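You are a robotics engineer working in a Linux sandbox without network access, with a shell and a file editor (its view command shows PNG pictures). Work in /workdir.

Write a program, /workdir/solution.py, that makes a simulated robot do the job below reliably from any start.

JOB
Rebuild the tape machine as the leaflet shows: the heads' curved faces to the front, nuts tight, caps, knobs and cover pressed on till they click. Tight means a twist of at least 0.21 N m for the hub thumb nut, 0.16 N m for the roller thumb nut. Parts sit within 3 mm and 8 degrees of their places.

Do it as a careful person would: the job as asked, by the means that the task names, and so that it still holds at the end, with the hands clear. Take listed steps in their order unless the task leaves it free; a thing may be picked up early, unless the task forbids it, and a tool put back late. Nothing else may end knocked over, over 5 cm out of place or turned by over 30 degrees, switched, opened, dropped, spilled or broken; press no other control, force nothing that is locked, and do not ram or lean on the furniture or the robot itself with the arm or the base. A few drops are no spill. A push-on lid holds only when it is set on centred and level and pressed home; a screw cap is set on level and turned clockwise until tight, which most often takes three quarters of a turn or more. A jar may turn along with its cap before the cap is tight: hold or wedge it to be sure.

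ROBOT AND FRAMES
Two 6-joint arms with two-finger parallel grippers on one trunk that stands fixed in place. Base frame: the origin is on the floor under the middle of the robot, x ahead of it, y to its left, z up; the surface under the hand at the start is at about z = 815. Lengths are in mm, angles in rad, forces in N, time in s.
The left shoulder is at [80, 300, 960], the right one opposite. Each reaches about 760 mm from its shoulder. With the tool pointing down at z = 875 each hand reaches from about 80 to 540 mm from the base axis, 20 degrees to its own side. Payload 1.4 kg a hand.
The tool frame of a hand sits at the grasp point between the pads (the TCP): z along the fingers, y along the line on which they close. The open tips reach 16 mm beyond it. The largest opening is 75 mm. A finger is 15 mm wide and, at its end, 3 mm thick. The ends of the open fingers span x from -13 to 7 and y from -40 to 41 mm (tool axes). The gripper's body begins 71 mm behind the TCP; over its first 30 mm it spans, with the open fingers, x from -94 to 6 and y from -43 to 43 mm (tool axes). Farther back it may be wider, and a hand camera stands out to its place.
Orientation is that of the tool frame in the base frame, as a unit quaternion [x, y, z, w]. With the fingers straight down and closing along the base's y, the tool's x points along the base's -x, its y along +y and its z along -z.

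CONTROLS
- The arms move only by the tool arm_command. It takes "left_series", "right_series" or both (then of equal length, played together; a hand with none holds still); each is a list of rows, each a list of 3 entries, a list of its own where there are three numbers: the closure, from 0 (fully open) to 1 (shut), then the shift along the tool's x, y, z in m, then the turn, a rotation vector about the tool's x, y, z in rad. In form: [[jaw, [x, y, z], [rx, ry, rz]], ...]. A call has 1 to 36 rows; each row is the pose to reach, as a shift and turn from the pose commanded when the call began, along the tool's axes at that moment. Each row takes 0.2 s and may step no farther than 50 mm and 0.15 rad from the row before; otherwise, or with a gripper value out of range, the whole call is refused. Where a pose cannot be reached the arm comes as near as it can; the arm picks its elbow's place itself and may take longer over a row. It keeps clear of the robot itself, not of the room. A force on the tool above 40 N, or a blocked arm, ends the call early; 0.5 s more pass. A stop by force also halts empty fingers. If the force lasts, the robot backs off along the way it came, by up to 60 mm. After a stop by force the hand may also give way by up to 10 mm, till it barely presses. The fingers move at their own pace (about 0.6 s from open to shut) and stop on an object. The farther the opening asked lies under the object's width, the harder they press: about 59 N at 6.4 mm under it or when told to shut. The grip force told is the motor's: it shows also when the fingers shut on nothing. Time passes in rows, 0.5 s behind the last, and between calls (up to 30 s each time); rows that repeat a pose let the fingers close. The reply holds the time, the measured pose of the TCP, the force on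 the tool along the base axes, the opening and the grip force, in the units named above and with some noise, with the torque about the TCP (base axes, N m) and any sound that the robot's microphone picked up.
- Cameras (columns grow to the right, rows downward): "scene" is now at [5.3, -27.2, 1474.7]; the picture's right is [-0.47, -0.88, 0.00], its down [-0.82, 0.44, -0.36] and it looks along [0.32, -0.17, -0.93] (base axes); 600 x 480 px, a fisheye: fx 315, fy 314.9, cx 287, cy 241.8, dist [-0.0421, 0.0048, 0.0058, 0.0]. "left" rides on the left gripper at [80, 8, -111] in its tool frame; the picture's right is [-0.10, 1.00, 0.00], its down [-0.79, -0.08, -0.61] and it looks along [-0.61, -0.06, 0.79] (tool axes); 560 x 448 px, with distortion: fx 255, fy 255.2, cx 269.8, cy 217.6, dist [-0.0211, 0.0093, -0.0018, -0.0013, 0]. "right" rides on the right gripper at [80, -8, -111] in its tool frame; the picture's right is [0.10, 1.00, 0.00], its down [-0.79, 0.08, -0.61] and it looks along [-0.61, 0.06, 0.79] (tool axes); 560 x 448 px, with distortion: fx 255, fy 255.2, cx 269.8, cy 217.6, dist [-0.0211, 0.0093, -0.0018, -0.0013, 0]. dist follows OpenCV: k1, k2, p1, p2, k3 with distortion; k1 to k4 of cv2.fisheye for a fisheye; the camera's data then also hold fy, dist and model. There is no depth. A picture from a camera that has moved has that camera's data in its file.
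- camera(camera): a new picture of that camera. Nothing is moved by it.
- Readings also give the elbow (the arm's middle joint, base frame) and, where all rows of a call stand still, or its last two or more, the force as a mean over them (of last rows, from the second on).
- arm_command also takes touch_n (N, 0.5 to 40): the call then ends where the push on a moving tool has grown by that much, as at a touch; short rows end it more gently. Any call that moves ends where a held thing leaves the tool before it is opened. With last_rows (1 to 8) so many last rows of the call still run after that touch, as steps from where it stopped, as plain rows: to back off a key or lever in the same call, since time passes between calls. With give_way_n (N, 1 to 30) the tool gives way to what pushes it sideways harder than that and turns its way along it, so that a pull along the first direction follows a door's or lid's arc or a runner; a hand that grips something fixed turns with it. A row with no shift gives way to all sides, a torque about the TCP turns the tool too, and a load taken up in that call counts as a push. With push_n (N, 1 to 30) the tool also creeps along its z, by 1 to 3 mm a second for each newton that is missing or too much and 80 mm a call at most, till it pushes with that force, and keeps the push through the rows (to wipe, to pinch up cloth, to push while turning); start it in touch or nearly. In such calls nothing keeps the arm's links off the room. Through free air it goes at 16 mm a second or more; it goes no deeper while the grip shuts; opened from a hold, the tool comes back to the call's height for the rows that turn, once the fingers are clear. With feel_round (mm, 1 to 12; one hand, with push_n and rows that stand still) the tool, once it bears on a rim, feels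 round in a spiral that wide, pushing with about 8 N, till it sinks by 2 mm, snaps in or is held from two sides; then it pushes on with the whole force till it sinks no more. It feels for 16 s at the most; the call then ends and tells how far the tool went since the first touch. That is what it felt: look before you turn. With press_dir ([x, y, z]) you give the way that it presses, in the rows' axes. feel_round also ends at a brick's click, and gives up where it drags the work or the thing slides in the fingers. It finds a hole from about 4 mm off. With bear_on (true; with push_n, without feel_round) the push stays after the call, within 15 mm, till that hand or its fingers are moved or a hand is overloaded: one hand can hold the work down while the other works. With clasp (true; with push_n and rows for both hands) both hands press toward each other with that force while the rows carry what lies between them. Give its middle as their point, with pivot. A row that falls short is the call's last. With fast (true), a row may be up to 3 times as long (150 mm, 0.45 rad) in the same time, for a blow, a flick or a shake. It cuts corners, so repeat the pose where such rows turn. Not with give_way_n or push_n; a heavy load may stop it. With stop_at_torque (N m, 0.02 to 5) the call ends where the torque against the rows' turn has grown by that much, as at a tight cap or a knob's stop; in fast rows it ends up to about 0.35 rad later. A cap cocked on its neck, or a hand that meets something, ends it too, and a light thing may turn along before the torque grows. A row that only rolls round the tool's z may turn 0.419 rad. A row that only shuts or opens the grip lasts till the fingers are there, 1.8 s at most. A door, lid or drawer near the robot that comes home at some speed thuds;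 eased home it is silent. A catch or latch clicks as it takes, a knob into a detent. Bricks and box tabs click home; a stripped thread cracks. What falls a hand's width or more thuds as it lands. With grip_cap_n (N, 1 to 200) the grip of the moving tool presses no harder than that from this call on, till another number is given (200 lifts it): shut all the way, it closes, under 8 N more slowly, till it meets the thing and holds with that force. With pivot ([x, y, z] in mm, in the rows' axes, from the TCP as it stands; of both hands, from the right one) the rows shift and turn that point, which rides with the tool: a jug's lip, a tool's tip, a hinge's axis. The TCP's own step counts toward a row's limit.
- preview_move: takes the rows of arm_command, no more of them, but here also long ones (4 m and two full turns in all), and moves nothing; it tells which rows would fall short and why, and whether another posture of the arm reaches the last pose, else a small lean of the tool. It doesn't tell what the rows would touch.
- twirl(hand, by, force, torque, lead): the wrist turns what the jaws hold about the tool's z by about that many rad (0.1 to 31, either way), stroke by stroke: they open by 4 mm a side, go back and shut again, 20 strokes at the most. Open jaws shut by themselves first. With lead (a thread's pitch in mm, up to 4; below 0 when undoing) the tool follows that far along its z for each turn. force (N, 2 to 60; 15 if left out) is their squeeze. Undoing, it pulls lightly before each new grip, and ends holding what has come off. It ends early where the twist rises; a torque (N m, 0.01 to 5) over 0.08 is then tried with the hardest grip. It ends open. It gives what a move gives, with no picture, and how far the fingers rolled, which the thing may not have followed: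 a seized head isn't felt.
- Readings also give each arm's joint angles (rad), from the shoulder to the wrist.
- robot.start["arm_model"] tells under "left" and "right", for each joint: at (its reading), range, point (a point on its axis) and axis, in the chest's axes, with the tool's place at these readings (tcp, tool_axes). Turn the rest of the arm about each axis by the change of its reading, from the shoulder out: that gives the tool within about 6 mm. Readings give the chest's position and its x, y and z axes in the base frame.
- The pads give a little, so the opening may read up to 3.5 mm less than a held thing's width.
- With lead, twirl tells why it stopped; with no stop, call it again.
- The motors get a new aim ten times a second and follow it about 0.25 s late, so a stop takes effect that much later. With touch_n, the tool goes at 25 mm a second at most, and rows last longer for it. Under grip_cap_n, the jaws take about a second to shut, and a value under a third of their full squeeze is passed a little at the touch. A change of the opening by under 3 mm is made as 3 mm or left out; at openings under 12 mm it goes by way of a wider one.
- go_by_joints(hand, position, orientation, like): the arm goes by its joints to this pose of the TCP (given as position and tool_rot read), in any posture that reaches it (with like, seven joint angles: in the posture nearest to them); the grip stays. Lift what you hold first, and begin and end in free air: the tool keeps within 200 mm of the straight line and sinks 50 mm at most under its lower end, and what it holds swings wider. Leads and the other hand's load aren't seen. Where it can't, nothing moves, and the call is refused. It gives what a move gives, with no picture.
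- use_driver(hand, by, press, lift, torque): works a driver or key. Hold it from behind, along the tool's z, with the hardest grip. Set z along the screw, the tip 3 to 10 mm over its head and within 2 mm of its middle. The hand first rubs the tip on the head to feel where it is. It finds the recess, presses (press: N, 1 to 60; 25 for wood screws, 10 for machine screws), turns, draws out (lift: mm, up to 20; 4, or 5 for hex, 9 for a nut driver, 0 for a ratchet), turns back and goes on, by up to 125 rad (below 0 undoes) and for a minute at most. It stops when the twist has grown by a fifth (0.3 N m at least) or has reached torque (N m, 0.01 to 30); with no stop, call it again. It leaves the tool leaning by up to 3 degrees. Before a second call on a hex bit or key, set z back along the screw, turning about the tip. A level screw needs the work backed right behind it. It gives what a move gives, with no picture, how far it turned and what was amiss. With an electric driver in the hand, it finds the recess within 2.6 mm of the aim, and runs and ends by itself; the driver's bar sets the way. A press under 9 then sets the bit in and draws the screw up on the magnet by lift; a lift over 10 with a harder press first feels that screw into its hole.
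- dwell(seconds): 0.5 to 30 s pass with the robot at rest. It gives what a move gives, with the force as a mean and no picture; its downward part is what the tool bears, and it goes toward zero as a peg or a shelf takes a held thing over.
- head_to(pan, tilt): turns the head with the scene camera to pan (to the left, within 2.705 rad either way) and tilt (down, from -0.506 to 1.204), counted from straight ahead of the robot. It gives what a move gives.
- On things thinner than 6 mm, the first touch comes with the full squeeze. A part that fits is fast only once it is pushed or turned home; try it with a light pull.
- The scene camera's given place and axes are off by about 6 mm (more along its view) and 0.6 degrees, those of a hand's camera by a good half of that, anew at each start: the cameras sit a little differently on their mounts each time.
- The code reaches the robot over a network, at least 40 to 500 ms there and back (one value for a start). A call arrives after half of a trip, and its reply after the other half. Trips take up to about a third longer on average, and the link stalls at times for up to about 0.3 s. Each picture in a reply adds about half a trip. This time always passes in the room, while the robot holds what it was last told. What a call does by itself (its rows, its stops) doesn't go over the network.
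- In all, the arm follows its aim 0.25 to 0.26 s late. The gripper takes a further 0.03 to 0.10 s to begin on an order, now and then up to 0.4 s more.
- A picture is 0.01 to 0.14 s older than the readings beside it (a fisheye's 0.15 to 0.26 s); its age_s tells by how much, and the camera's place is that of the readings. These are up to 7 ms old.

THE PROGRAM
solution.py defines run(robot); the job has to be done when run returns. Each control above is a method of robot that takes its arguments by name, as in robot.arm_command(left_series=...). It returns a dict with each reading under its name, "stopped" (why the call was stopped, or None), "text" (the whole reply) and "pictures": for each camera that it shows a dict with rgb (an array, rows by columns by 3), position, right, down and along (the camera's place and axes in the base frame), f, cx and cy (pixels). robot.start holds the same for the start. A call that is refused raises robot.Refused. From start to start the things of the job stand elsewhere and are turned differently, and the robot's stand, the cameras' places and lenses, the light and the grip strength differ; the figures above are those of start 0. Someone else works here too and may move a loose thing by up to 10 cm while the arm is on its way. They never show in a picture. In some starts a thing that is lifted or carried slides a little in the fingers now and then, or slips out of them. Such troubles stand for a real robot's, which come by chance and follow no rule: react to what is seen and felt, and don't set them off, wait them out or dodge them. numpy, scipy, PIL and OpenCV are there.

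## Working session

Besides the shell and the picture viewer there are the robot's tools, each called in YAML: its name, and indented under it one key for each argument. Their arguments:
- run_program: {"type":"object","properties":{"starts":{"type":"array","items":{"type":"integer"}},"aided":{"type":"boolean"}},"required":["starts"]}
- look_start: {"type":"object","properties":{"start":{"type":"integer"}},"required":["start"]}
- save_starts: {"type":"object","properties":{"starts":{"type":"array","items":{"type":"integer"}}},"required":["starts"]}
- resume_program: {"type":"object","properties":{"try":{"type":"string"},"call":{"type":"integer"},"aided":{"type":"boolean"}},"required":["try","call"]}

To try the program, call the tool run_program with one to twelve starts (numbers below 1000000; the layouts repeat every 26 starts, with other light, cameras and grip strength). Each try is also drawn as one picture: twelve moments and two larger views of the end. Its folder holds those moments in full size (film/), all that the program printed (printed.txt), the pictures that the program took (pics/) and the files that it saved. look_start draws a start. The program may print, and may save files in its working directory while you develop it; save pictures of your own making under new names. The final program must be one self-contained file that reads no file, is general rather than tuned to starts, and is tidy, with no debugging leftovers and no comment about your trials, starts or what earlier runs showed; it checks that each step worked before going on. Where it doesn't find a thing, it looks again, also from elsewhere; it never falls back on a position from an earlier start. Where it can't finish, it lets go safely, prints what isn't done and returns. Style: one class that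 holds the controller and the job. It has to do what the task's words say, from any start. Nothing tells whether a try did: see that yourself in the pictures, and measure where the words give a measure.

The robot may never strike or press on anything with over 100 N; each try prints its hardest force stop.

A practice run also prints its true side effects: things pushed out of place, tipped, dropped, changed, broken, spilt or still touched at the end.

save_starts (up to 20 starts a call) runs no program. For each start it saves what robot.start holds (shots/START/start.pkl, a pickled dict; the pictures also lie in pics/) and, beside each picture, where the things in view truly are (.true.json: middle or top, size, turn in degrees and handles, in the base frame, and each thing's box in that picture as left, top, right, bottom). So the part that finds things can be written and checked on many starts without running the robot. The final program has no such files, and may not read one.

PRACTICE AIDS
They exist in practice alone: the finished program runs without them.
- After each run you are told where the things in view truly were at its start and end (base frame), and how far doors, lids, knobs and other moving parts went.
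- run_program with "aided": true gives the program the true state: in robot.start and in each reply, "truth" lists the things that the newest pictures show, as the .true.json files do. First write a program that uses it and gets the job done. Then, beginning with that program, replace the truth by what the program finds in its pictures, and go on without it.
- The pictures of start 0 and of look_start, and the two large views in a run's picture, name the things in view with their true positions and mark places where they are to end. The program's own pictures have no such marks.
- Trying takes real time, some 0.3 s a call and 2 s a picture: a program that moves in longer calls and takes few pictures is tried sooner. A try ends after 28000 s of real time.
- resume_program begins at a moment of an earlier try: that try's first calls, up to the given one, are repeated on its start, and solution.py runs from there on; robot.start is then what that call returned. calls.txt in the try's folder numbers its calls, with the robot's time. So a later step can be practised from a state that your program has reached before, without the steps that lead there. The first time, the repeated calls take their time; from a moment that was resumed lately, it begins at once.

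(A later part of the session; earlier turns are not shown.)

```bash
cd /workdir/dev; cat src/45_find*
```

```text
# ---------------------------------------------------------------------------------------------------- finding things

def part_faces(kind):
    """Spots on a part, as rows of place (3), normal (3), area and the number of their paint."""
    top, side, patch = (list(PAINTS).index(kind.paints[i]) for i in (0, 1, -1))
    half, step = kind.box or (kind.grip / 2,) * 2, max(2.5, kind.radius / 5.5)
    x, y = (np.ravel(a) for a in np.meshgrid(*((np.arange(n) + 0.5) / n * 2 * h - h for h in half for n in [round(2 * h / step)])))
    area, radius, paint = 4 * half[0] * half[1] / len(x), np.hypot(x, y), np.full(len(x), top)
    if kind.box:
        along, head = np.linspace(-0.8, 0.8, 5), kind.name != "head cover"
        rim = np.vstack([vectors(*pair, 0) for s in (1, -1) for pair in ((along, s), (s, along))])
        normals, rim = np.trunc(rim), rim * (*half, 0)
        plain = (rim[:, 0] > -5.5) | (not head)
        rim, normals = rim[plain], normals[plain]
        widths, kept = np.abs(normals[:, :2]) @ half[::-1] * 2 / 5, (x > head_front(y)) | (not head)
        paint[x < -5.5] = patch
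    else:
        normals = circle(14)
        rim, widths = normals * half[0], np.full(14, 2 * np.pi * half[0] / 14)
        kept = (radius < half[0] - 0.5) & (radius > kind.profile[-1, 0])
        if kind.name == "pinch roller":
            paint[radius < 9.3] = patch
    faces = [np.column_stack([vectors(x, y, kind.height), np.tile(UP, (len(x), 1)), np.full(len(x), area), paint])[kept]]
    for share in (0.2, 0.5, 0.8)[kind.fit == "screw":]:
        faces.append(np.column_stack([rim + share * kind.height * UP, normals, widths * kind.height / 3, np.full(len(rim), side)]))
    return np.vstack(faces)


FACES = {name: part_faces(kind) for name, kind in KINDS.items()}


def tones(image):
    """Colours as brightness, redness and greenness."""
    red, green, blue = np.moveaxis(np.log(image + 8), -1, 0)
    return np.stack([(red + green + blue) / 3, red - blue, green - (red + blue) / 2], -1)


def tone_density(tone, paint):
    """How likely tones, taken against the table's, are for a paint: its middle tone and its spread."""
    middle, spread = np.array(paint, np.float32).reshape(2, 3)
    return (1 + (((tone - middle) / spread) ** 2).sum(-1) / 5) ** -4 * (0.073 / spread.prod())


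def face_contrast(view, kind, frame):
    """How well a head's steel face stands out from its coloured top where a pose has it; the same for other parts."""
    if not kind.name.endswith("head"):
        return 0.3
    spots = project(view, carried(frame, vectors(np.array([[-8.0], [3.0]]), np.linspace(-4, 4, 5), kind.height).reshape(-1, 3)))
    face, top = tones(sample(view.image, spots)).reshape(2, -1, 3).mean(1)[:, 1:]
    return min(np.linalg.norm(face - top), 0.3)


def lines_of_sight(view):
    """The direction in which every other pixel of every other row looks."""
    def direction(slopes):
        size = np.linalg.norm(slopes, axis=-1, keepdims=True) + 1e-9
        return np.concatenate([slopes * np.sin(size) / size, np.cos(size)] if view.fisheye else [slopes, 1 + 0 * size], -1)

    wanted = np.stack(np.meshgrid(*(np.arange(0.5, count, 2) for count in view.image.shape[1::-1])), -1)
    slopes = (wanted - view.centre) / view.focal
    for _ in range(4):
        slopes += (wanted - pixels(view, direction(slopes))) / view.focal
    return unit(direction(slopes)) @ view.pose[:3, :3].T


def read_colours(view, table, solids):
    """Note for each pixel how far it can see, whether it shows bare table, and how much it speaks for each paint."""
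    def enlarged(layer):
        return cv2.resize(layer.astype(np.float32), view.image.shape[1::-1], interpolation=cv2.INTER_NEAREST)

    eye, rays = view.pose[:3, 3], lines_of_sight(view)
    to_table = (TABLE - eye[2]) / np.minimum(rays[..., 2], -1e-3)
    blocked = first_hits(eye, rays, solids, 2.0)
    blocked[rays @ view.pose[:3, 2] < 0.45] = 0
    view.depth = enlarged(np.minimum(blocked, 2000)) * (view.hidden == 0)
    ground = eye + rays * to_table[..., None]
    view.solids = [[*solid[:6], TABLE - 50, solid[7]] for solid in solids if solid[6] == TABLE]
    clear = (to_table < first_hits(eye, rays, view.solids, 6 if view.located else 14)) & (to_table < blocked)
    view.open = (enlarged(clear & (distances(ground - 20 * UP, [table]) < -4)) > 0) & (view.hidden == 0)
    tone = tones(cv2.GaussianBlur(view.image, (0, 0), 0.6))
    near = view.open & (enlarged((np.abs(ground[..., :2] - (20, 0)) < (210, 560)).all(-1)) > 0)
    if near.sum() < 2000:
        return False
    tone -= np.median(tone[near], 0)
    for widening in (2.5, 1.5):
        bare = np.exp(-((tone / np.multiply(BARE_TABLE[3:], widening)) ** 2).sum(-1) / 2) * view.open
        sums = cv2.GaussianBlur(cv2.resize(np.dstack([tone * bare[..., None], bare]), None, None, 0.125, 0.125, cv2.INTER_AREA), (0, 0), 5)
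        tone -= cv2.resize(sums[..., :3] / (sums[..., 3:] + 0.02), view.image.shape[1::-1])
    tone[view.image.min(2) > 238] = (0.6, 0.5, -0.035)
    bare, other = 0.9 * tone_density(tone, BARE_TABLE), 0.1 * tone_density(tone, ANY_PAINT)
    view.tone, view.bare = tone, (bare / (bare + other) * view.open).astype(np.float32)
    view.explained = view.bare
    view.evidence = [(np.log(0.15 + 0.85 * tone_density(tone, paint) / (bare + other)) * np.where(view.open, 1, 0.25)).astype(np.float32)
                     for paint in PAINTS.values()]
    return True


def likeness(view, kind, frames):
    """For a part at each of the poses: how much the colours speak for it, the area that shows, and its whole area."""
    faces = FACES[kind.name]
    points = carried(frames, faces[:, :3])
    toward = view.pose[:3, 3] - points
    spots, distance = project(view, points), np.linalg.norm(toward, axis=-1)
    area = np.maximum(((faces[:, 3:6] @ np.swapaxes(frames[:, :3, :3], 1, 2)) * toward).sum(-1), 0) / distance * faces[:, 6]
    shown = area * (sample(view.depth, spots) > distance - 4)
    score = sum((sample(view.evidence[int(paint)], spots[:, faces[:, 7] == paint]) * shown[:, faces[:, 7] == paint]).sum(1)
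                for paint in set(faces[:, 7]))
    return score, shown.sum(1), area.sum(1)


def best_match(view, kind, places):
    """The pose near some places at which a part fits the colours best."""
    yaws = np.arange(0, np.pi * (1 if kind.name == "head cover" else 2), np.pi / 6) if kind.box else np.zeros(1)
    frames = pose(places[:, None], about(2, yaws)).reshape(-1, 4, 4)
    step, match = max(3.0, kind.radius / 6), None
    while step > 0.6:
        score, shown, whole = likeness(view, kind, frames)
        score += 150 * np.minimum(distances(carried(frames, part_hull(kind)[::2]), view.solids).min(1) + 3, 0)
        best = np.argmax(score)
        if match and score[best] < match.score + 1:
            step /= 2
        match = Record(kind=kind, pose=frames[best], score=score[best], shown=shown[best], whole=whole[best])
        turns = np.array([0, 1, -1] if kind.box else [0]) * step / kind.radius
        frames = (match.pose @ pose(NEIGHBOURS[:, None] * step, about(2, turns))).reshape(-1, 4, 4)
    return match


def find_parts(view, places):
    """What stands at any of the places: for each thing, the best match of every kind."""
    eye, found = view.pose[:3, 3], []
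    foreign = cv2.GaussianBlur(view.open - view.bare, (0, 0), 1)
    in_view = sample(view.depth, project(view, places + 14 * UP)) > np.linalg.norm(places - eye, axis=-1) - 20
    places = places[in_view & (np.max([sample(foreign, project(view, places + height * UP)) for height in (8, 13)], 0) > 0.4)]
    if not 0 < len(places) < 30000:
        return found
    scores = np.max([likeness(view, kind, pose(places))[0] for kind in KINDS.values() if kind.name != "head cover"], 0)
    for _ in range(40):
        if scores.max() < 40:
            break
        place = places[np.argmax(scores)]
        off = np.linalg.norm(places - place, axis=1)
        matches = [best_match(view, kind, places[off < kind.radius + 4][::1 + int(kind.radius ** 2 / 150)]) for kind in KINDS.values()]
        best = max(matches, key=lambda match: match.score)
        hull = carried(best.pose, part_hull(best.kind))
        covered, around = (outlines(view, [hull], margin) for margin in (2, int(6 + 12 * view.focal[0] / np.linalg.norm(place - eye))))
        around = (around > covered) & view.open
        if (best.score > 0.6 * best.shown and best.shown > 0.2 * best.whole and view.open[covered > 0].mean() > 0.3
                and view.bare[around].sum() > 0.4 * around.sum()):
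            found.append(matches)
            view.explained = np.maximum(view.explained, covered)
            for layer in view.evidence:
                layer[covered > 0] = np.minimum(layer[covered > 0], 0)
        scores[(off < 8) | (sample(covered, project(view, places + 10 * UP)) > 0)] = 0
    return found


def leaflet_solids(frame):
    """The leaflet leans back on its stand; the frame lies in the middle of its front edge."""
    return [block(*(frame[:2, 3] + frame[:2, 0] * (96 + 12 * step)), 96 - 12 * step, 210, TABLE, TABLE + 53 * (step + 1), heading_of(frame))
            for step in range(5)]


def find_furnishings(views):
    """The table's top, and as solids the leaflet and the other large things on it."""
    def foreignness(points):
        """1 where the pictures show no bare table, -1 where they do, 0 where they can't tell."""
        return np.mean([sample(view.open - 2 * view.bare, project(view, points)) for view in views], 0)

    grid = plan_grid((-500, -1000), (900, 1000), 5, TABLE)
    shown = foreignness(grid)
    count, labels, sizes, _ = cv2.connectedComponentsWithStats(cv2.erode((shown < -0.2).astype(np.uint8), np.ones((5, 5))))
    near = [label for label in range(1, count) if sizes[label, 4] > 200 and np.abs(grid[labels == label][:, :2]).max(1).min() < 300]
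    centre, size, turn = cv2.minAreaRect(grid[np.isin(labels, near)][:, :2].astype(np.float32))
    table = block(*centre, size[0] / 2 + 10, size[1] / 2 + 10, TABLE - 100, TABLE, np.radians(turn))

    along = np.linspace(-200, 200, 21)
    rises = np.linspace(5, 60, 8)
    inner = np.vstack([vectors(2, along, 5)] + [vectors(rises * 0.45, side * 203, rises) for side in (1, -1)])
    outer = np.vstack([vectors(-8, along, 0)] + [vectors(rises * 0.45, side * 222, rises) for side in (1, -1)])
    frames = pose(plan_grid((130, -450), (480, 450), 10, TABLE).reshape(-1, 1, 3), about(2, np.arange(-0.5, 0.51, 0.05))).reshape(-1, 4, 4)
    for step in (5, 3, 2, 1, 0):
        scores = np.concatenate([(foreignness(carried(some, inner)) - foreignness(carried(some, outer))).mean(1)
                                 for some in np.array_split(frames, 1 + len(frames) // 5000)])
        leaflet = frames[np.argmax(scores)]
        frames = (leaflet @ pose(NEIGHBOURS[:, None] * step, about(2, np.array([0, 1, -1]) * step / 250))).reshape(-1, 4, 4)
    solids = leaflet_solids(leaflet) if scores.max() > 0.4 else []

    covered = (shown > 0) & (distances(grid - 20 * UP, [table], 1) < -5)
    for view in views:
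        covered &= unblocked(grid, view.pose[:3, 3], solids, 10)
    thickness = 5 * cv2.distanceTransform(cv2.morphologyEx(covered.astype(np.uint8), cv2.MORPH_CLOSE, np.ones((3, 3))), cv2.DIST_L2, 5)
    while thickness.max() > 48:
        middle = grid.reshape(-1, 3)[np.argmax(thickness)]
        ring = circle(40)
        middles = middle + plan_grid((-40, -40), (41, 41), 3, 0).reshape(-1, 1, 3)
        contrast = foreignness(middles + ring * (SPOOL_RADIUS - 5) + 12 * UP) - foreignness(middles + ring * (SPOOL_RADIUS + 9) + 6 * UP)
        middle, radius = middles[np.argmax(contrast.mean(1)), 0], max(thickness.max(), SPOOL_RADIUS) + 8
        solids.append(cylinder(*middle[:2], radius, TABLE, TABLE + 18))
        thickness[np.linalg.norm(grid - middle, axis=-1) < radius + 20] = 0
    return table, solids
```

```bash
cd /workdir/dev; cat src/50_class*
```

```text
class TapeMachineJob:
    """The controller of both arms and the job they do."""

    def __init__(self, robot):
        self.robot = robot
        self.arms = {hand: self.describe_arm(hand) for hand in HANDS}
        self.parts = []
        self.fixtures = machine_solids() + [block(0, 0, 2000, 2000, TABLE - 100, TABLE)]
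        self.table = self.fixtures[-1]
        self.deck = self.working = self.spots = self.sharpness = None
        self.clicked = False
        self.note_readings(robot.start)
        for arm in self.arms.values():
            arm.aim = arm.told = arm.reading

    # ------------------------------------------------------------------------------------------------------ readings

    def describe_arm(self, hand):
        start = self.robot.start
        model = start["arm_model"][hand]
        used = [0, 1, 3, 4, 5, 6]
        points = np.array(model["point"])[used] + start["chest position"]
        axes = unit(np.array(model["axis"])[used])
        tool = pose(np.add(model["tcp"], start["chest position"]),
                    Rotation.from_matrix(np.transpose(model["tool_axes"])).as_matrix())
        wrist = points[4] + axes[4] * ((points[5] - points[4]) @ axes[4])
        arm = Record(hand=hand, side=1 if hand == "left" else -1, foot=np.r_[points[0, :2], points[1, 2]],
                     shoulder=np.linalg.norm((points[1] - points[0])[:2]),
                     links=np.linalg.norm(np.diff([*points[1:4], wrist], axis=0), axis=1),
                     hand_offset=(tool[:3, 3] - wrist) @ tool[:3, :3], mount=from_twist(CAMERA_MOUNTS[hand]),
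                     base=pose((0, 0, -PANEL_HEIGHT)), errors=0 * ARM_ERRORS, spread=np.diag(ARM_ERRORS ** 2),
                     sightings=[], finger_sightings=[], offset=np.eye(4), jaw=FULL_OPENING, load=None, width=0.0,
                     rows=[], bias=np.eye(4), fell_short=False, viewpoints=None, last_view=None)
        senses = np.sign([axes[0, 2], 1, 1, 1, axes[4] @ np.cross(axes[3], points[3] - wrist), -axes[5] @ tool[:3, 2]])
        ends = np.array(model["range"])[used].T - np.array(model["at"])[used]
        arm.limits = np.sort(arm_angles(arm, tool) + senses * ends, axis=0)
        arm.limits[0, 2] = STRAIGHTEST_ELBOW
        return arm

    def note_readings(self, reply):
        for hand, arm in self.arms.items():
            arm.reading = pose(reply[hand + "_position"], Rotation.from_quat(reply[hand + "_tool_rot"]).as_matrix())
            arm.angles = arm_angles(arm, arm.reading)
            arm.opening = reply[hand + "_gripper_width"]
            arm.force, arm.moment = np.array(reply[hand + "_contact_force"]), np.array(reply[hand + "_moment"])
        self.clicked |= any(sound in reply["text"].partition("heard")[2] for sound in ("snap", "click"))
        return reply

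    @staticmethod
    def tool(arm):
        return arm.offset @ true_tool(arm, arm.angles)

    @staticmethod
    def aimed(arm):
        """Where the tool would truly be if the arm stood just as it was last told."""
        return true_tool(arm, arm_angles(arm, arm.aim))

    @staticmethod
    def relaxed(arm):
        """The pose to ask for to take all strain off the arm."""
        return true_tool(arm, arm.angles)

    def distance_to(self, arm, goal):
        return np.linalg.norm((goal - self.tool(arm))[:3, 3])

    def held_pose(self, arm):
        return self.tool(arm) @ arm.load.in_hand

    @staticmethod
    def load_points(arm):
        return arm.load and carried(arm.load.in_hand, part_hull(arm.load.kind))

    # -------------------------------------------------------------------------------------------------------- motion

    def send(self, arm, aims, wait=True, may_stop=False, **options):
        """Play poses of the base frame, one a row.  Without wait they are kept back, to go out with the next ones.

        Returns whether the robot stopped short of their end.
        """
        arm.rows += [(float(1 - arm.jaw / FULL_OPENING), aim) for aim in aims]
        arm.aim = aims[-1]
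        while wait and arm.rows:
            twists = to_twist(inverse(arm.told) @ np.array([aim for _, aim in arm.rows[:36]]))
            count = np.argmax(np.r_[np.linalg.norm(twists[:, 3:], axis=1), np.inf] > 2.95)
            rows, arm.rows = arm.rows[:count], arm.rows[count:]
            series = [[jaw, (twist[:3] / 1000).tolist(), twist[3:].tolist()] for (jaw, _), twist in zip(rows, twists)]
            try:
                reply = self.note_readings(self.robot.arm_command(**{arm.hand + "_series": series}, **options))
            except self.robot.Refused as refusal:
                arm.rows, arm.aim = [], arm.told
                raise Trouble(f"a move was refused: {refusal}")
            arm.told = rows[-1][1]
            arm.fell_short |= "out of reach" in reply["text"]
            if "out of reach" in reply["text"]: say('  SHORT',reply["text"].partition("the arm can:")[2].split('\n')[0]) #DBG
            if reply["stopped"]:
                arm.rows, arm.aim, arm.told = [], arm.reading, arm.reading
                if may_stop:
                    return True
                raise Trouble(reply["stopped"])
        return False

    def follow(self, arm, path, pace=45.0, ending=(), **options):
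        """Run through joint angles, given close together, at up to pace mm a row, easing in and out.

        The ending holds joint angles for rows that follow as they are.
        """
        aims = np.concatenate([[arm.aim], arm_frames(arm, within_reach(arm, path))[0]])
        steps = to_twist(inverse(aims[:-1]) @ aims[1:])
        costs = np.maximum(np.linalg.norm(steps[:, :3], axis=1) / pace,
                           np.linalg.norm(steps[:, 3:], axis=1) / np.minimum(0.4 if options.get("fast") else 0.14, pace / 200))
        covered = np.r_[0, np.cumsum(costs + 1e-9)]
        speeds = np.r_[0.5, np.ones(max(0, int(np.ceil(covered[-1] - 1.35)))), 0.6, 0.25]
        marks = np.interp(np.cumsum(speeds) / speeds.sum() * covered[-1], covered, np.arange(len(covered)))
        index = np.minimum(marks.astype(int), len(steps) - 1)
        rows = aims[index] @ from_twist(steps[index] * (marks - index)[:, None])
        return self.send(arm, np.concatenate([rows, arm_frames(arm, within_reach(arm, np.reshape(ending, (-1, 6))))[0]]), **options)

    def move_straight(self, arm, goal, pace=25.0, shake=False, **options):
        """With shake, a dying shake at the end frees the joints from their friction."""
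        path = angles_for(arm, between(self.aimed(arm), goal, np.linspace(0.1, 1, 10)))
        ending = path[-1] + np.outer([1.5, 1.5, -1.1, -1.1, 0.8, 0.8, -0.5, -0.5, 0.25, 0], DITHER) if shake else ()
        return self.follow(arm, path, pace, ending, **options)

    def note_bias(self, arm):
        """Note by how much the arm's aim lies off its tool, while that stands in free air."""
        arm.bias = self.aimed(arm) @ inverse(self.tool(arm))

    def shift(self, arm, goal, pace=12.0, **options):
        """Move by as much as the tool truly is from a goal."""
        self.note_bias(arm)
        return self.move_straight(arm, arm.bias @ goal, pace, **options)

    def settle(self, arm, goal, tolerance):
        """Bring the tool to a pose in free air, exactly above all in x and y."""
        for attempt in range(4):
            miss = (goal - self.tool(arm))[:3, 3]
            say('    settle',miss) #DBG
            if np.hypot(*miss[:2]) < tolerance and abs(miss[2]) < 4 or attempt == 3:
                return
            self.shift(arm, between(self.tool(arm), goal, 0.8 if attempt else 1.0), shake=True)

    def set_jaw(self, arm, opening, **options):
        arm.jaw = float(np.clip(opening, 0, FULL_OPENING))
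        return self.send(arm, np.array([arm.aim] * 2), **options)

    @staticmethod
    def parking_angles(arm):
        return arm_angles(arm, pose(arm.foot + about(2, 1.45 * arm.side) @ (250, 0, 35), tool_axes(1.45 * arm.side, 0)))

    # ------------------------------------------------------------------------------------------ pictures, calibration

    def take_picture(self, camera):
        picture = self.robot.camera(camera=camera)["pictures"][camera]
        axes = Rotation.from_matrix(np.transpose([picture["right"], picture["down"], picture["along"]])).as_matrix()
        image = np.asarray(picture["rgb"], np.float32)
        return Record(image=image, told=pose(picture["position"], axes), hidden=np.zeros(image.shape[:2], np.uint8),
                      focal=np.array([picture["f"], picture.get("fy", picture["f"])]),
                      centre=np.array([picture["cx"], picture["cy"]]), fisheye=picture.get("model") == "fisheye",
                      distortion=np.array(picture.get("dist", np.zeros(5)), float), located=False, doubt=np.full(3, 10.0), arm=None)

    @staticmethod
    def camera_pose(arm, angles, errors):
        return true_tool(arm, angles, errors) @ true_mount(arm, errors[..., 16:22])

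    def camera_slopes(self, arm, angles):
        """The camera's poses at these readings, and how each moves with each of the arm's errors."""
        nudges = np.vstack([0 * ARM_ERRORS, np.diag(ARM_ERRORS * 1e-3)])
        poses = self.camera_pose(arm, angles[:, None], arm.errors + nudges)
        slopes = to_twist(inverse(poses[:, :1]) @ poses[:, 1:]) / (ARM_ERRORS * 1e-3)[:, None]
        return poses[:, 0], np.swapaxes(slopes, 1, 2)

    @staticmethod
    def play_spread(slopes):
        by_play = slopes[..., 6:12] * JOINT_PLAY
        return by_play @ np.swapaxes(by_play, -1, -2) + np.diag([0.2] * 3 + [0.0007] * 3) ** 2

    def calibrate(self, arm):
        """Fit the arm's errors to all the camera poses that the deck has shown."""
        angles, seen, spreads = (np.reshape([sighting[i] for sighting in arm.sightings], (-1, *shape))
                                 for i, shape in enumerate([(6,), (4, 4), (6, 6)]))
        for _ in range(3):
            poses, slopes = self.camera_slopes(arm, angles)
            misses = to_twist(inverse(poses) @ seen)
            weights = np.linalg.inv(spreads + self.play_spread(slopes))
            weights /= 1 + (np.einsum("ni,nij,nj->n", misses, weights, misses) * (len(angles) > 6) / 40)[:, None, None]
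            information = np.diag(ARM_ERRORS ** -2.0) + np.einsum("nia,nij,njb->ab", slopes, weights, slopes)
            pull = np.einsum("nia,nij,nj->a", slopes, weights, misses) - arm.errors / ARM_ERRORS ** 2
            if arm.finger_sightings:
                mounts, spreads_of_mounts = zip(*arm.finger_sightings)
                weight = np.linalg.inv(np.mean(spreads_of_mounts, 0) + np.diag([0.3] * 3 + [0.002] * 3) ** 2)
                information[16:22, 16:22] += weight
                pull[16:22] += weight @ (np.median(mounts, 0) - arm.errors[16:22])
            arm.spread = np.linalg.inv(information)
            arm.errors = arm.errors + arm.spread @ pull

    def locate(self, view, spread):
        """Correct a view's pose by the deck's edges.  Returns the fit, or None where too little of the deck shows."""
        def deck_for(twist):
            return view.pose @ inverse(from_twist(twist)) @ inverse(view.pose)

        edges, fit = deck_edges(view.pose[:3, 3]), None
        edges = edges[unblocked(edges[:, :3], view.pose[:3, 3], self.solids(fixed=False), 2)]
        if np.sqrt(np.trace(spread[3:, 3:])) + np.sqrt(np.trace(spread[:3, :3])) / 400 < 0.03:
            fit = fit_edges(view, lambda eye: edges, deck_for, spread * 4)
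        if fit is None or fit.seen > 60 and fit.share < 0.6:
            wider = spread + np.diag([2.5] * 3 + [0.006] * 3) ** 2
            fit = fit_edges(view, lambda eye: edges, deck_for, wider * 4, search_edges(view, edges, deck_for, wider))
        fit = fit if fit.hits >= 50 and fit.share >= 0.6 else None
        if fit:
            view.pose = view.pose @ from_twist(fit.values)
        ahead = view.pose[:3, :3] @ np.c_[np.eye(3), np.cross(np.eye(3), 140 * UP).T]
        view.doubt = np.sqrt(np.diag(ahead @ (fit.spread if fit else spread * 4) @ ahead.T))
        view.located = bool(fit) and (view.fisheye or view.doubt.max() < 0.8)
        return fit

    def sight_fingers(self, arm, view):
        """Learn from the fingers' outlines how the camera sits on its hand."""
        view.pose = np.eye(4)
        edges = finger_edges(arm.opening)
        fit = fit_edges(view, lambda eye: edges, lambda errors: inverse(true_mount(arm, errors)),
                        np.diag(ARM_ERRORS[16:22] * 1.3) ** 2, arm.errors[16:22], reaches=(14, 10, 6, 4, 2, 2))
        if fit.share > 0.7:
            arm.finger_sightings.append((fit.values, fit.spread))
            self.calibrate(arm)

    def look(self, arm):
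        """A picture from a hand, with the camera's and the tool's true poses."""
        view = self.take_picture(arm.hand)
        angles = arm_angles(arm, view.told @ inverse(arm.mount))
        if arm.load is None and arm.opening > 30 and len(arm.finger_sightings) < 5:
            self.sight_fingers(arm, view)
        (camera,), (slopes,) = self.camera_slopes(arm, angles[None])
        view.arm, view.pose, view.tool = arm, arm.offset @ camera, arm.offset @ true_tool(arm, angles)
        view.hidden = outlines(view, [carried(view.tool, body) for body in gripper_bodies(arm.opening)], 3)
        if arm.load:
            hull = carried(view.tool @ arm.load.in_hand, part_hull(arm.load.kind))
            view.hidden |= outlines(view, [np.vstack([hull, hull - 6 * UP])], 6)
        expected = view.pose
        fit = self.locate(view, slopes @ arm.spread @ slopes.T + self.play_spread(slopes))
        if fit:
            view.tool = view.pose @ inverse(expected) @ view.tool
            arm.sightings.append((angles, view.pose, np.linalg.inv(fit.information + np.diag([1e-3] * 3 + [10] * 3))))
            self.calibrate(arm)
        view.angles, view.fit, arm.offset, arm.last_view = angles, fit, view.tool @ inverse(true_tool(arm, angles)), view
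        return view

    def look_with_head(self, pan, tilt):
        self.note_readings(self.robot.head_to(pan=float(pan), tilt=float(tilt)))
        self.note_readings(self.robot.dwell(seconds=0.5))
        view = self.take_picture("scene")
        view.pose = view.told if self.deck is None else inverse(self.deck) @ view.told
        return view

    def find_deck(self):
        """Look about for the machine and make its frame the frame of all work."""
        pattern = np.full((76, 116, 3), (55, 100, 140), np.float32)
        for colour, x, y, deep, wide in (((130, 80, 55), 0, 0, 125, 200), ((170, 168, 155), 0, 0, 125, 188),
                                         ((170, 125, 25), -40, 0, 17, 50), ((235, 230, 190), 60, 0, 15, 55)):
            pattern[round(38 + (x - deep) / 4):round(38 + (x + deep) / 4),
                    round(58 + (y - wide) / 4):round(58 + (y + wide) / 4)] = colour
        for pan, tilt in ((0, 0.95), (0.5, 0.95), (-0.5, 0.95), (0, 0.6)):
            view = self.look_with_head(pan, tilt)
            grid, matches = plan_grid((0, -800), (1000, 800), 4, PANEL_HEIGHT), []
            for turn in np.arange(-0.6, 0.61, 0.04):
                points = grid @ about(2, turn).T
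                match = cv2.matchTemplate(sample(view.image, project(view, points)), pattern, cv2.TM_CCOEFF_NORMED)
                row, column = np.unravel_index(np.argmax(match), match.shape)
                matches.append((match.max(), pose(points[row + 38, column + 58], about(2, turn))))
            view.pose = inverse(max(matches, key=lambda match: match[0])[1]) @ view.told
            if self.locate(view, np.diag([8] * 3 + [0.015] * 3) ** 2):
                deck = view.told @ inverse(view.pose)
                self.deck = pose((*deck[:2, 3], PANEL_HEIGHT), about(2, heading_of(deck)))
                for arm in self.arms.values():
                    arm.base = inverse(self.deck)
                base = inverse(self.deck)
                self.fixtures.append(block(*base[:2, 3], 163, 420, 778 - PANEL_HEIGHT, 855 - PANEL_HEIGHT, heading_of(base)))
                return view
        raise Trouble("the tape machine was not found")
```

```bash
cd /workdir/dev; cat src/55_see*
```

```text
    # ------------------------------------------------------------------------------------------- what is on the table

    def blockers(self, view):
        """All that may hide a loose part in a picture."""
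        solids = [solid for solid in self.fixtures if solid[7] > TABLE] + [
            solid for part in self.parts if part.pose[2, 3] > TABLE + 30 for solid in part_solids(part.kind, part.pose)]
        for arm in self.arms.values():
            joints = carried(arm.base, arm_frames(arm, arm.angles)[1])
            hand = carried(self.tool(arm), np.array([(-20, 0, -25), (-45, 0, -90), (60, 0, -115)], float))
            for x, y, z in np.vstack([*np.linspace(joints[:-1], joints[1:], 4), hand]):
                if np.linalg.norm((x, y, z) - view.pose[:3, 3]) > 220 or arm is not view.arm:
                    solids.append(block(x, y, 60, 60, z - 55, z + 55))
        return solids

    def observe(self, view):
        """Bring the list of things on the table up to date with a picture.  Returns those that it shows."""
        if not read_colours(view, self.table, self.blockers(view)):
            return []
        eye, reach, shown = view.pose[:3, 3], view.focal[0] * (4.0 if view.fisheye else 2.2), []
        ranges = np.linalg.norm(self.spots - eye, axis=1)
        clear = (sample(view.depth, project(view, self.spots + 10 * UP)) > ranges - 10) & (ranges < reach)
        self.sharpness = np.maximum(self.sharpness, clear * view.focal[0] / ranges)
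        loose = [part for part in self.parts if part.pose[2, 3] < TABLE + 30 and part.in_hand is None]
        for matches in find_parts(view, self.spots[ranges < reach]):
            best = max(matches, key=lambda match: match.score)
            gaps = [np.linalg.norm((part.pose - best.pose)[:3, 3]) / max(26, part.kind.radius + 6, best.kind.radius + 6) for part in loose]
            part = loose[np.argmin(gaps)] if min(gaps, default=1) < 1 else new_part(best.kind, best.pose)
            shares = np.array([self.fit_standing(view, part, match.pose, (3, 3, 1, 0.15), match.kind).share
                               if match.score > 0.3 * best.score else 0 for match in matches])
            merits = np.array([match.score / best.score for match in matches]).clip(0) + 1.5 * shares
            if shares[np.argmax(merits)] < 0.5 or part in shown:
                continue
            shown.append(part)
            if part not in self.parts:
                self.parts.append(part)
            distance = np.linalg.norm(best.pose[:3, 3] - eye)
            sharpness = best.shown / best.whole * view.focal[0] / distance
            part.votes = part.votes + sharpness ** 3 * merits
            match = matches[self.likeliest(part)]
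            sharpness *= (best.shown / best.whole) ** 2 * (1 if view.located or distance < 260 else 0.3)
            if sharpness > 0.6 * part.sharpness or match.kind is not part.kind:
                part.kind, part.pose, part.sharpness = match.kind, match.pose, max(sharpness, part.sharpness)
        for part in loose:
            distance = np.linalg.norm(part.pose[:3, 3] - eye)
            if part not in shown and view.focal[0] / distance > min(0.7, part.sharpness):
                spots = project(view, carried(part.pose, FACES[part.kind.name][:, :3]))
                visible = sample(view.open.astype(np.float32), spots) > 0.9
                if visible.mean() > 0.5 and sample(view.explained, spots)[visible].mean() > 0.8:
                    self.forget(part)
        return shown

    def wanted(self, kind):
        """How many parts of a kind have still to be fitted."""
        return COUNTS[kind.name] - sum(part.kind is kind and part.seated for part in self.parts)

    def likeliest(self, part):
        """The number of the kind that fits a thing best.  Kinds that are all fitted come second."""
        return np.argmax(part.votes * [1 if self.wanted(kind) else 0.75 for kind in KINDS.values()])

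    def forget(self, part, *frames):
        """Give up a part's place; the table round it, and round other poses, wants looking at again."""
        self.parts = [other for other in self.parts if other is not part]
        for frame in frames or [part.pose]:
            self.sharpness[np.linalg.norm((self.spots - frame[:3, 3])[:, :2], axis=1) < 150] = 0

    def survey_with_head(self):
        for arm in self.arms.values():
            self.park(arm)
        views = [self.look_with_head(np.arctan2(*self.deck[1::-1, 3]) / 2 + pan, 0.95) for pan in (-0.45, 0.45, 0)]
        for view in views:
            self.locate(view, np.diag([8] * 3 + [0.015] * 3) ** 2)
        if self.spots is None:
            self.table, solids = find_furnishings([view for view in views if read_colours(view, self.table, self.blockers(view))])
            self.fixtures += solids
            spots = plan_grid((-400, -800), (500, 800), 4, TABLE).reshape(-1, 3)
            reach = np.min([np.linalg.norm((spots - carried(arm.base, arm.foot[None]))[:, :2], axis=1) for arm in self.arms.values()], 0)
            self.spots = spots[self.on_table(spots, 6) & (distances(spots + 10 * UP, self.fixtures, 8) > 4) & (reach < 800)]
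            self.sharpness = np.zeros(len(self.spots))
        for view in views:
            self.observe(view)

    def on_table(self, points, margin):
        x, y, yaw, deep, wide = self.table[:5]
        return (np.abs((points - (x, y, 0)) @ about(2, yaw))[..., :2] < (deep - margin, wide - margin)).all(-1)

    def viewpoints(self, arm):
        """Joint angles at which a hand stands in free air with its camera looking down."""
        if arm.viewpoints is None:
            swing, bend, rise, pitch, yaw, roll = np.random.default_rng(0).uniform(
                (-1.1, 0, 0.1, -0.5, -0.5, -1.95), (1.1, 1, 0.9, 1.1, 0.5, 1.95), (9000, 6)).T
            elbow = 0.45 + 1.7 * bend ** 2
            angles = vectors(swing, np.pi / 2 - rise - elbow / 2, elbow, rise - elbow / 2 - np.pi / 2 - pitch, yaw, roll)
            tools = true_tool(arm, angles)
            angles = angles[(joint_room(arm, angles) > 0.08) & (arm.side * carried(self.deck, tools[:, :3, 3])[:, 1] > -120)
                            & (tools[:, 2, 3] > 65) & (tools[:, 2, 3] < 330) & ((tools @ arm.mount)[:, 2, 2] < -0.35)]
            arm.viewpoints = angles[self.clearance(arm, angles, FULL_OPENING, self.fixtures, most=40) > 22][:2500]
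        return arm.viewpoints

    def look_for(self, points, wanted=0.0, arms=None):
        """Take the picture that adds most to the sharpness, in pixels per mm, with which points have been seen."""
        options = []
        for arm in arms or self.arms.values():
            angles, view = self.viewpoints(arm), arm.last_view
            cameras = self.camera_pose(arm, angles, arm.errors)
            eyes, lens = cameras[:, None, :3, 3], Record(**{**vars(view), "pose": np.eye(4)})
            lens.hidden = outlines(lens, [carried(inverse(arm.mount), body) for body in gripper_bodies(FULL_OPENING)], 15)
            lens.hidden[:20] = lens.hidden[:, :20] = lens.hidden[:, -20:] = 1
            seen = (in_sight(lens, carried(inverse(cameras), points))
                    & unblocked(points, eyes, self.walls(), 4))
            sharpness = np.minimum(view.focal[0] / np.linalg.norm(points - eyes, axis=-1), 1.2) * unit(eyes - points)[..., 2] ** 0.3
            gains = (seen * np.maximum(sharpness - wanted, 0)).sum(1)
            gains *= 1 + 0.3 * in_sight(lens, carried(inverse(cameras), DECK_CORNERS)).mean(1) + 0.1 * (arm is self.working)
            best = np.argsort(-gains)[:60]
            best = best[np.argmax(self.clearance(arm, angles[best], FULL_OPENING, self.solids(), most=20) > 15)]
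            options.append((gains[best], arm, best))
        _, arm, index = max(options, key=lambda option: option[0])
        angles, arm.viewpoints = arm.viewpoints[index], np.delete(arm.viewpoints, index, 0)
        self.use(arm)
        arm.jaw = FULL_OPENING
        self.travel(arm, true_tool(arm, angles))
        return self.look(arm)

    def survey_with_hands(self):
        """Look once at what has been seen worst."""
        urgent = np.flatnonzero(self.sharpness < 0.2)
        chosen = np.r_[urgent[::1 + len(urgent) // 250], np.arange(0, len(self.spots), 1 + len(self.spots) // 150)]
        self.observe(self.look_for(self.spots[chosen] + 12 * UP, self.sharpness[chosen]))

    def look_at(self, part, arm=None):
        return self.look_for(part.pose[None, :3, 3] + part.kind.height / 2 * UP, arms=arm and [arm])

    def loose_parts(self, *kinds):
        return [part for part in self.parts if part.kind in kinds and not part.seated]

    def take_stock(self, *kinds):
        """Look about till enough parts of these kinds are known.  Things of which there are too many are looked at first."""
        inspected = []
        for attempt in range(40):
            missing = [kind.name for kind in kinds if len(self.loose_parts(kind)) < self.wanted(kind)]
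            if not missing:
                return
            say('  search',missing,attempt,(self.sharpness<0.2).sum()) #DBG
            doubtful = [part for part in self.loose_parts(*KINDS.values()) if part not in inspected and part.seat is None
                        and len(self.loose_parts(part.kind)) > self.wanted(part.kind)]
            if attempt % 13 == (0 if len(kinds) == 1 else 12):
                self.sharpness *= 0.3 if attempt else 1
                self.survey_with_head()
            elif doubtful:
                inspected.append(min(doubtful, key=lambda part: part.sharpness))
                self.observe(self.look_at(inspected[-1]))
            else:
                self.survey_with_hands()
        if not all(self.loose_parts(kind) for kind in kinds):
            raise Trouble(f"no {missing[0]} was found")
```

```bash
cd /workdir/dev; cat src/60_plan*
```

```text
    # ------------------------------------------------------------------------------------------------------ planning

    def solids(self, without=None, fixed=True):
        return self.fixtures * fixed + [solid for part in self.parts if part is not without and part.in_hand is None
                                        for solid in part_solids(part.kind, part.pose)]

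    def walls(self):
        return [solid for solid in self.fixtures if solid[7] > TABLE + 30 and solid[4] > 100]

    @staticmethod
    def clearance(arm, angles, opening, solids, load=None, most=12.0):
        """How near the arm, the hand and points that it carries come to any solid.  Fingertips may go nearer to tops."""
        tools = true_tool(arm, angles)
        fingers = FINGER_POINTS[:, :3] + vectors(0, np.multiply.outer(opening, FINGER_POINTS[:, 3] / 2), 0)
        points = carried(tools, fingers) + np.outer(FINGER_POINTS[:, 2] > -1, 3 * UP)
        if load is not None:
            points = np.concatenate([points, carried(tools, load) + 3 * UP], -2)
        joints = carried(arm.base, arm_frames(arm, angles)[1])
        links = np.einsum("lj,njk->nlk", [[0, 1, 0, 0], [0, .6, .4, 0], [0, .3, .7, 0], [0, 0, 1, 0], [0, 0, 0, 1]], joints)
        gaps = distances(np.concatenate([carried(tools, HAND_BALLS[:, :3]), links], -2), solids, most + 45)
        return np.min([distances(points, solids, most).min(-1), (gaps - np.r_[HAND_BALLS[:, 3], [45] * 5]).min(-1),
                       body_room(arm, angles) - 1], 0)

    def rate(self, arm, tools, outs, openings, solids, limits=np.inf):
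        """The cost of having the tool at poses and of leaving them by the ways out; endless where it is over the limits."""
        angles, away = angles_for(arm, tools), angles_for(arm, pose(outs) @ tools)
        room = np.minimum(joint_room(arm, angles), joint_room(arm, away))
        costs = (np.maximum(0.3 - room, 0) / 0.13) ** 2 + 2 * (1 + tools[:, 2, 2]) + 0.15 * angles[:, 5] ** 2
        open_ = np.flatnonzero((room > 0.03) & (costs < limits))
        gaps, openings = np.zeros(len(tools)), np.broadcast_to(openings, len(tools))
        gaps[open_] = 12
        for share in (0.0, 1.0, 0.3, 0.6):
            if len(open_):
                way = angles[open_] + share * (away - angles)[open_]
                gaps[open_] = np.minimum(gaps[open_], self.clearance(arm, way, openings[open_], solids))
                open_ = open_[gaps[open_] > LEAST_GAP]
        return np.where(gaps > LEAST_GAP, costs + (np.maximum(7 - gaps, 0) / 2.2) ** 2, np.inf)

    def picks(self, kind, frame, solids, styles=STYLES):
        """The best grips on a standing part, one for each hand and way of holding it."""
        heading, pitch = (a.ravel() for a in np.meshgrid(HEADINGS, PITCHES))
        sides = np.round(heading / (np.pi / 2), 2) % 4 * bool(kind.box)
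        middle, best = frame[:3, 3] + kind.height / 2 * UP, {}
        for style in styles:
            limit = min([pick.cost for pick in best.values()], default=np.inf) + RELAY_COST
            if style.cost > limit - 3:
                break
            tools, outs, widths, firm = holds(kind, heading, pitch, style)
            openings = widths + style.spare + 3 * (sides % 1 > 0)
            extra = np.where(firm & (openings <= FULL_OPENING), style.cost + 3 * (sides % 1 > 0), np.inf)
            tools_there, outs = frame @ tools, outs @ frame[:3, :3].T
            for arm in self.arms.values():
                blind = ~unblocked(middle, (tools_there @ arm.mount)[:, :3, 3] + outs, self.walls())
                costs = self.rate(arm, tools_there, outs, openings, solids, min(limit, 1e3) - extra) + extra + 2 * blind
                for i in np.flatnonzero(costs < limit):
                    key = (arm.hand, sides[i], pitch[i], style.lean, style.shift, style.shallow)
                    if key not in best or costs[i] < best[key].cost:
                        best[key] = Record(arm=arm, cost=costs[i], hold=tools[i], out=outs[i], width=widths[i], blind=blind[i],
                                           opening=openings[i], shift=style.shift, square=sides[i] % 1 == 0 and style.lean == 0)
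        return sorted(best.values(), key=lambda pick: pick.cost)

    def best_put(self, arm, hold, width, frames, rise, solids, extra=0.0):
        """Of a part's possible poses, the one that a hand with this hold sets it in best."""
        costs = self.rate(arm, frames @ hold, np.tile(rise * UP, (len(frames), 1)), width + 6, solids) + extra
        return Record(cost=costs.min(), frame=frames[np.argmin(costs)])

    def best_seating(self, arm, hold, width, kind, seat, solids):
        yaws = {"head cover": [0, np.pi]}.get(kind.name, [0] if kind.box else HEADINGS)
        grazing = (max(0.0, np.arctan2(-hold[2, 0], -hold[2, 2]) - 0.4) / 0.16) ** 2
        return self.best_put(arm, hold, width, seat @ pose(axes=about(2, yaws)), entry_height(seat) + 8, solids, grazing)

    def direct_move(self, picks, kind, seat, solids):
        """The cheapest of the grips that let a part be seated as it is held."""
        best = Record(cost=np.inf, pick=None, direct=True)
        for pick in picks:
            if pick.square and pick.cost < best.cost:
                cost = pick.cost + self.best_seating(pick.arm, pick.hold, pick.width, kind, seat, solids).cost
                if cost < best.cost:
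                    best = Record(cost=cost, pick=pick, direct=True)
        return best

    def waiting_places(self, part, seat, solids):
        """Poses on the panel or the table from which a part is easily taken to its seat, and what that costs."""
        kind = part.kind
        spots = np.vstack([plan_grid((-100, -170), (105, 171), 10, 0.0).reshape(-1, 3),
                           plan_grid((-240, -440), (160, 441), 20, TABLE).reshape(-1, 3)])
        room = distances(spots + 2.5 * UP, [solid for solid in solids if solid[7] > 2 or TABLE < solid[7] < 0], 70)
        room = np.minimum(room, np.where(spots[:, 2] == 0, (DECK_HALF - (0, 12) - np.abs(spots[:, :2])).min(1) + 12,
                                         distances(spots + 5 * UP, self.fixtures[:1], 200) - 30)) - min(kind.radius, 30)
        unseen = self.spots[self.sharpness < 0.25]
        room[~self.on_table(spots, 60) | (spots[:, 2] < 0) & (cKDTree(unseen).query(spots)[0] < 40 + kind.radius)] = 0
        reaches = [np.linalg.norm((spots - carried(arm.base, arm.foot[None]))[:, :2], axis=1) for arm in self.arms.values()]
        costs = (np.maximum(np.max(reaches, 0) - 440, 0) / 40 + np.maximum(30 - room, 0) / 6 + (spots[:, 2] < 0)
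                 + np.linalg.norm(spots - seat[:3, 3], axis=1) / 300)
        chosen, frames, onward = [], [], []
        for i in np.argsort(costs):
            if room[i] > 12 and len(chosen) < 12 and all(np.linalg.norm(spots[i] - other) > 80 for other in chosen):
                chosen.append(spots[i])
        for spot in chosen:
            for yaw in HEADINGS[::6] if kind.box else [0.0]:
                frame = pose(spot, about(2, yaw))
                hull = carried(frame, part_hull(kind))
                if (distances(hull + 2.5 * UP, [solid for solid in solids if solid[7] > spot[2] + 2]).min() > 8
                        and (spot[2] < 0 or (np.abs(hull[:, :2]) < DECK_HALF - (0, 13)).all())):
                    cost = self.direct_move(self.picks(kind, frame, solids, STYLES[:1]), kind, seat, solids).cost
                    for turn in (0, 0.26, -0.26) if kind.box else HEADINGS[::2]:
                        frames.append(frame @ pose(axes=about(2, turn)))
                        onward.append(min(cost, 20) + 0.5 * (spot[2] < 0))
        return np.array(frames).reshape(-1, 4, 4), np.array(onward)

    def plan_move(self, part, seat):
        """The grip for a part's next move: to its seat, or to a place from which it can be taken there better."""
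        kind, solids = part.kind, self.solids(without=part)
        picks = self.picks(kind, part.pose, solids)
        plan = self.direct_move(picks, kind, seat, solids)
        detour = RELAY_COST * (1 + part.moves)
        if picks and picks[0].cost + detour + 2 < plan.cost:
            frames, onward = self.waiting_places(part, seat, solids)
            for pick in picks[:20] if len(frames) else ():
                if pick.cost + detour + onward.min() < plan.cost:
                    put = self.best_put(pick.arm, pick.hold, pick.width, frames, kind.height + 10, solids, onward)
                    if pick.cost + detour + put.cost < plan.cost:
                        plan = Record(cost=pick.cost + detour + put.cost, pick=pick, direct=False, frame=put.frame)
        return plan

    @staticmethod
    def climb(arm, path, height, gaps_at):
        """Lengthen a path of joint angles till the tool is at a height, each step as clear of things as can be."""
        for _ in range(50):
            tool = true_tool(arm, path[-1])
            if tool[2, 3] >= height:
                break
            trials = angles_for(arm, pose(CLIMB_STEPS[:, :3]) @ tool @ from_twist(CLIMB_STEPS * (0, 0, 0, 1, 1, 1)))
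            scores = (CLIMB_STEPS[:, 2] - 25 * np.abs(CLIMB_STEPS[:, 3:]).sum(1)
                      - 100 * np.maximum(0.1 - joint_room(arm, trials), 0))
            if np.argmax(scores) or gaps_at(trials[:1])[0] < 10:
                scores += 2 * np.minimum(gaps_at(trials), 10)
            path.append(trials[np.argmax(scores)])

    def travel(self, arm, goal):
        """Take the tool to a pose through free air.  It comes from above, which leaves the joints the same lag each time."""
        solids, opening, load = self.solids(), max(arm.jaw, arm.opening), self.load_points(arm)

        def gaps_at(angles):
            return self.clearance(arm, np.asarray(angles), opening, solids, load, 22)

        up, down, best = [arm_angles(arm, arm.aim)], [angles_for(arm, goal)], (-np.inf, None)
        self.climb(arm, down, goal[2, 3] + 12, gaps_at)
        for height in (-10, 50, 80, 105, 130, 160, 200, 250):
            for way in (up, down):
                self.climb(arm, way, height, gaps_at)
            crossing = np.linspace(up[-1], down[-1], 40)
            places, gaps = true_tool(arm, crossing)[:, :3, 3], gaps_at(crossing)
            wanted = np.min([np.minimum(gaps[end] - 1 + 0.2 * np.linalg.norm((places - places[end])[:, :2], axis=1), 20)
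                             for end in (0, -1)], 0)
            score = min((gaps - wanted).min(), 0) + 100 * min(gaps.min() - min(gaps[0], gaps[-1], 3), 0)
            if score > best[0]:
                best = (score, np.vstack([up, crossing, down[::-1]]))
            if score == 0:
                break
        path = best[1]
        gaps = gaps_at(path)
        if gaps.min() < min(gaps[0], gaps[-1], 1.5) - 1.5:
            raise Trouble("there is no free way for the hand")
        arm.offset, arm.fell_short = np.eye(4), False
        self.follow(arm, path, np.clip(2.2 * gaps, 10, 45))
        if arm.fell_short or np.linalg.norm((arm.aim - arm.reading)[:3, 3]) > 12:
            arm.aim = arm.told = arm.reading
            self.move_straight(arm, goal, 12)

    def use(self, arm):
        self.working = arm
        for other in self.arms.values():
            if other is not arm:
                self.park(other)

    def park(self, arm):
        goal = self.parking_angles(arm)
        if np.abs(arm.angles - goal).max() > 0.1:
            self.travel(arm, true_tool(arm, goal))
```

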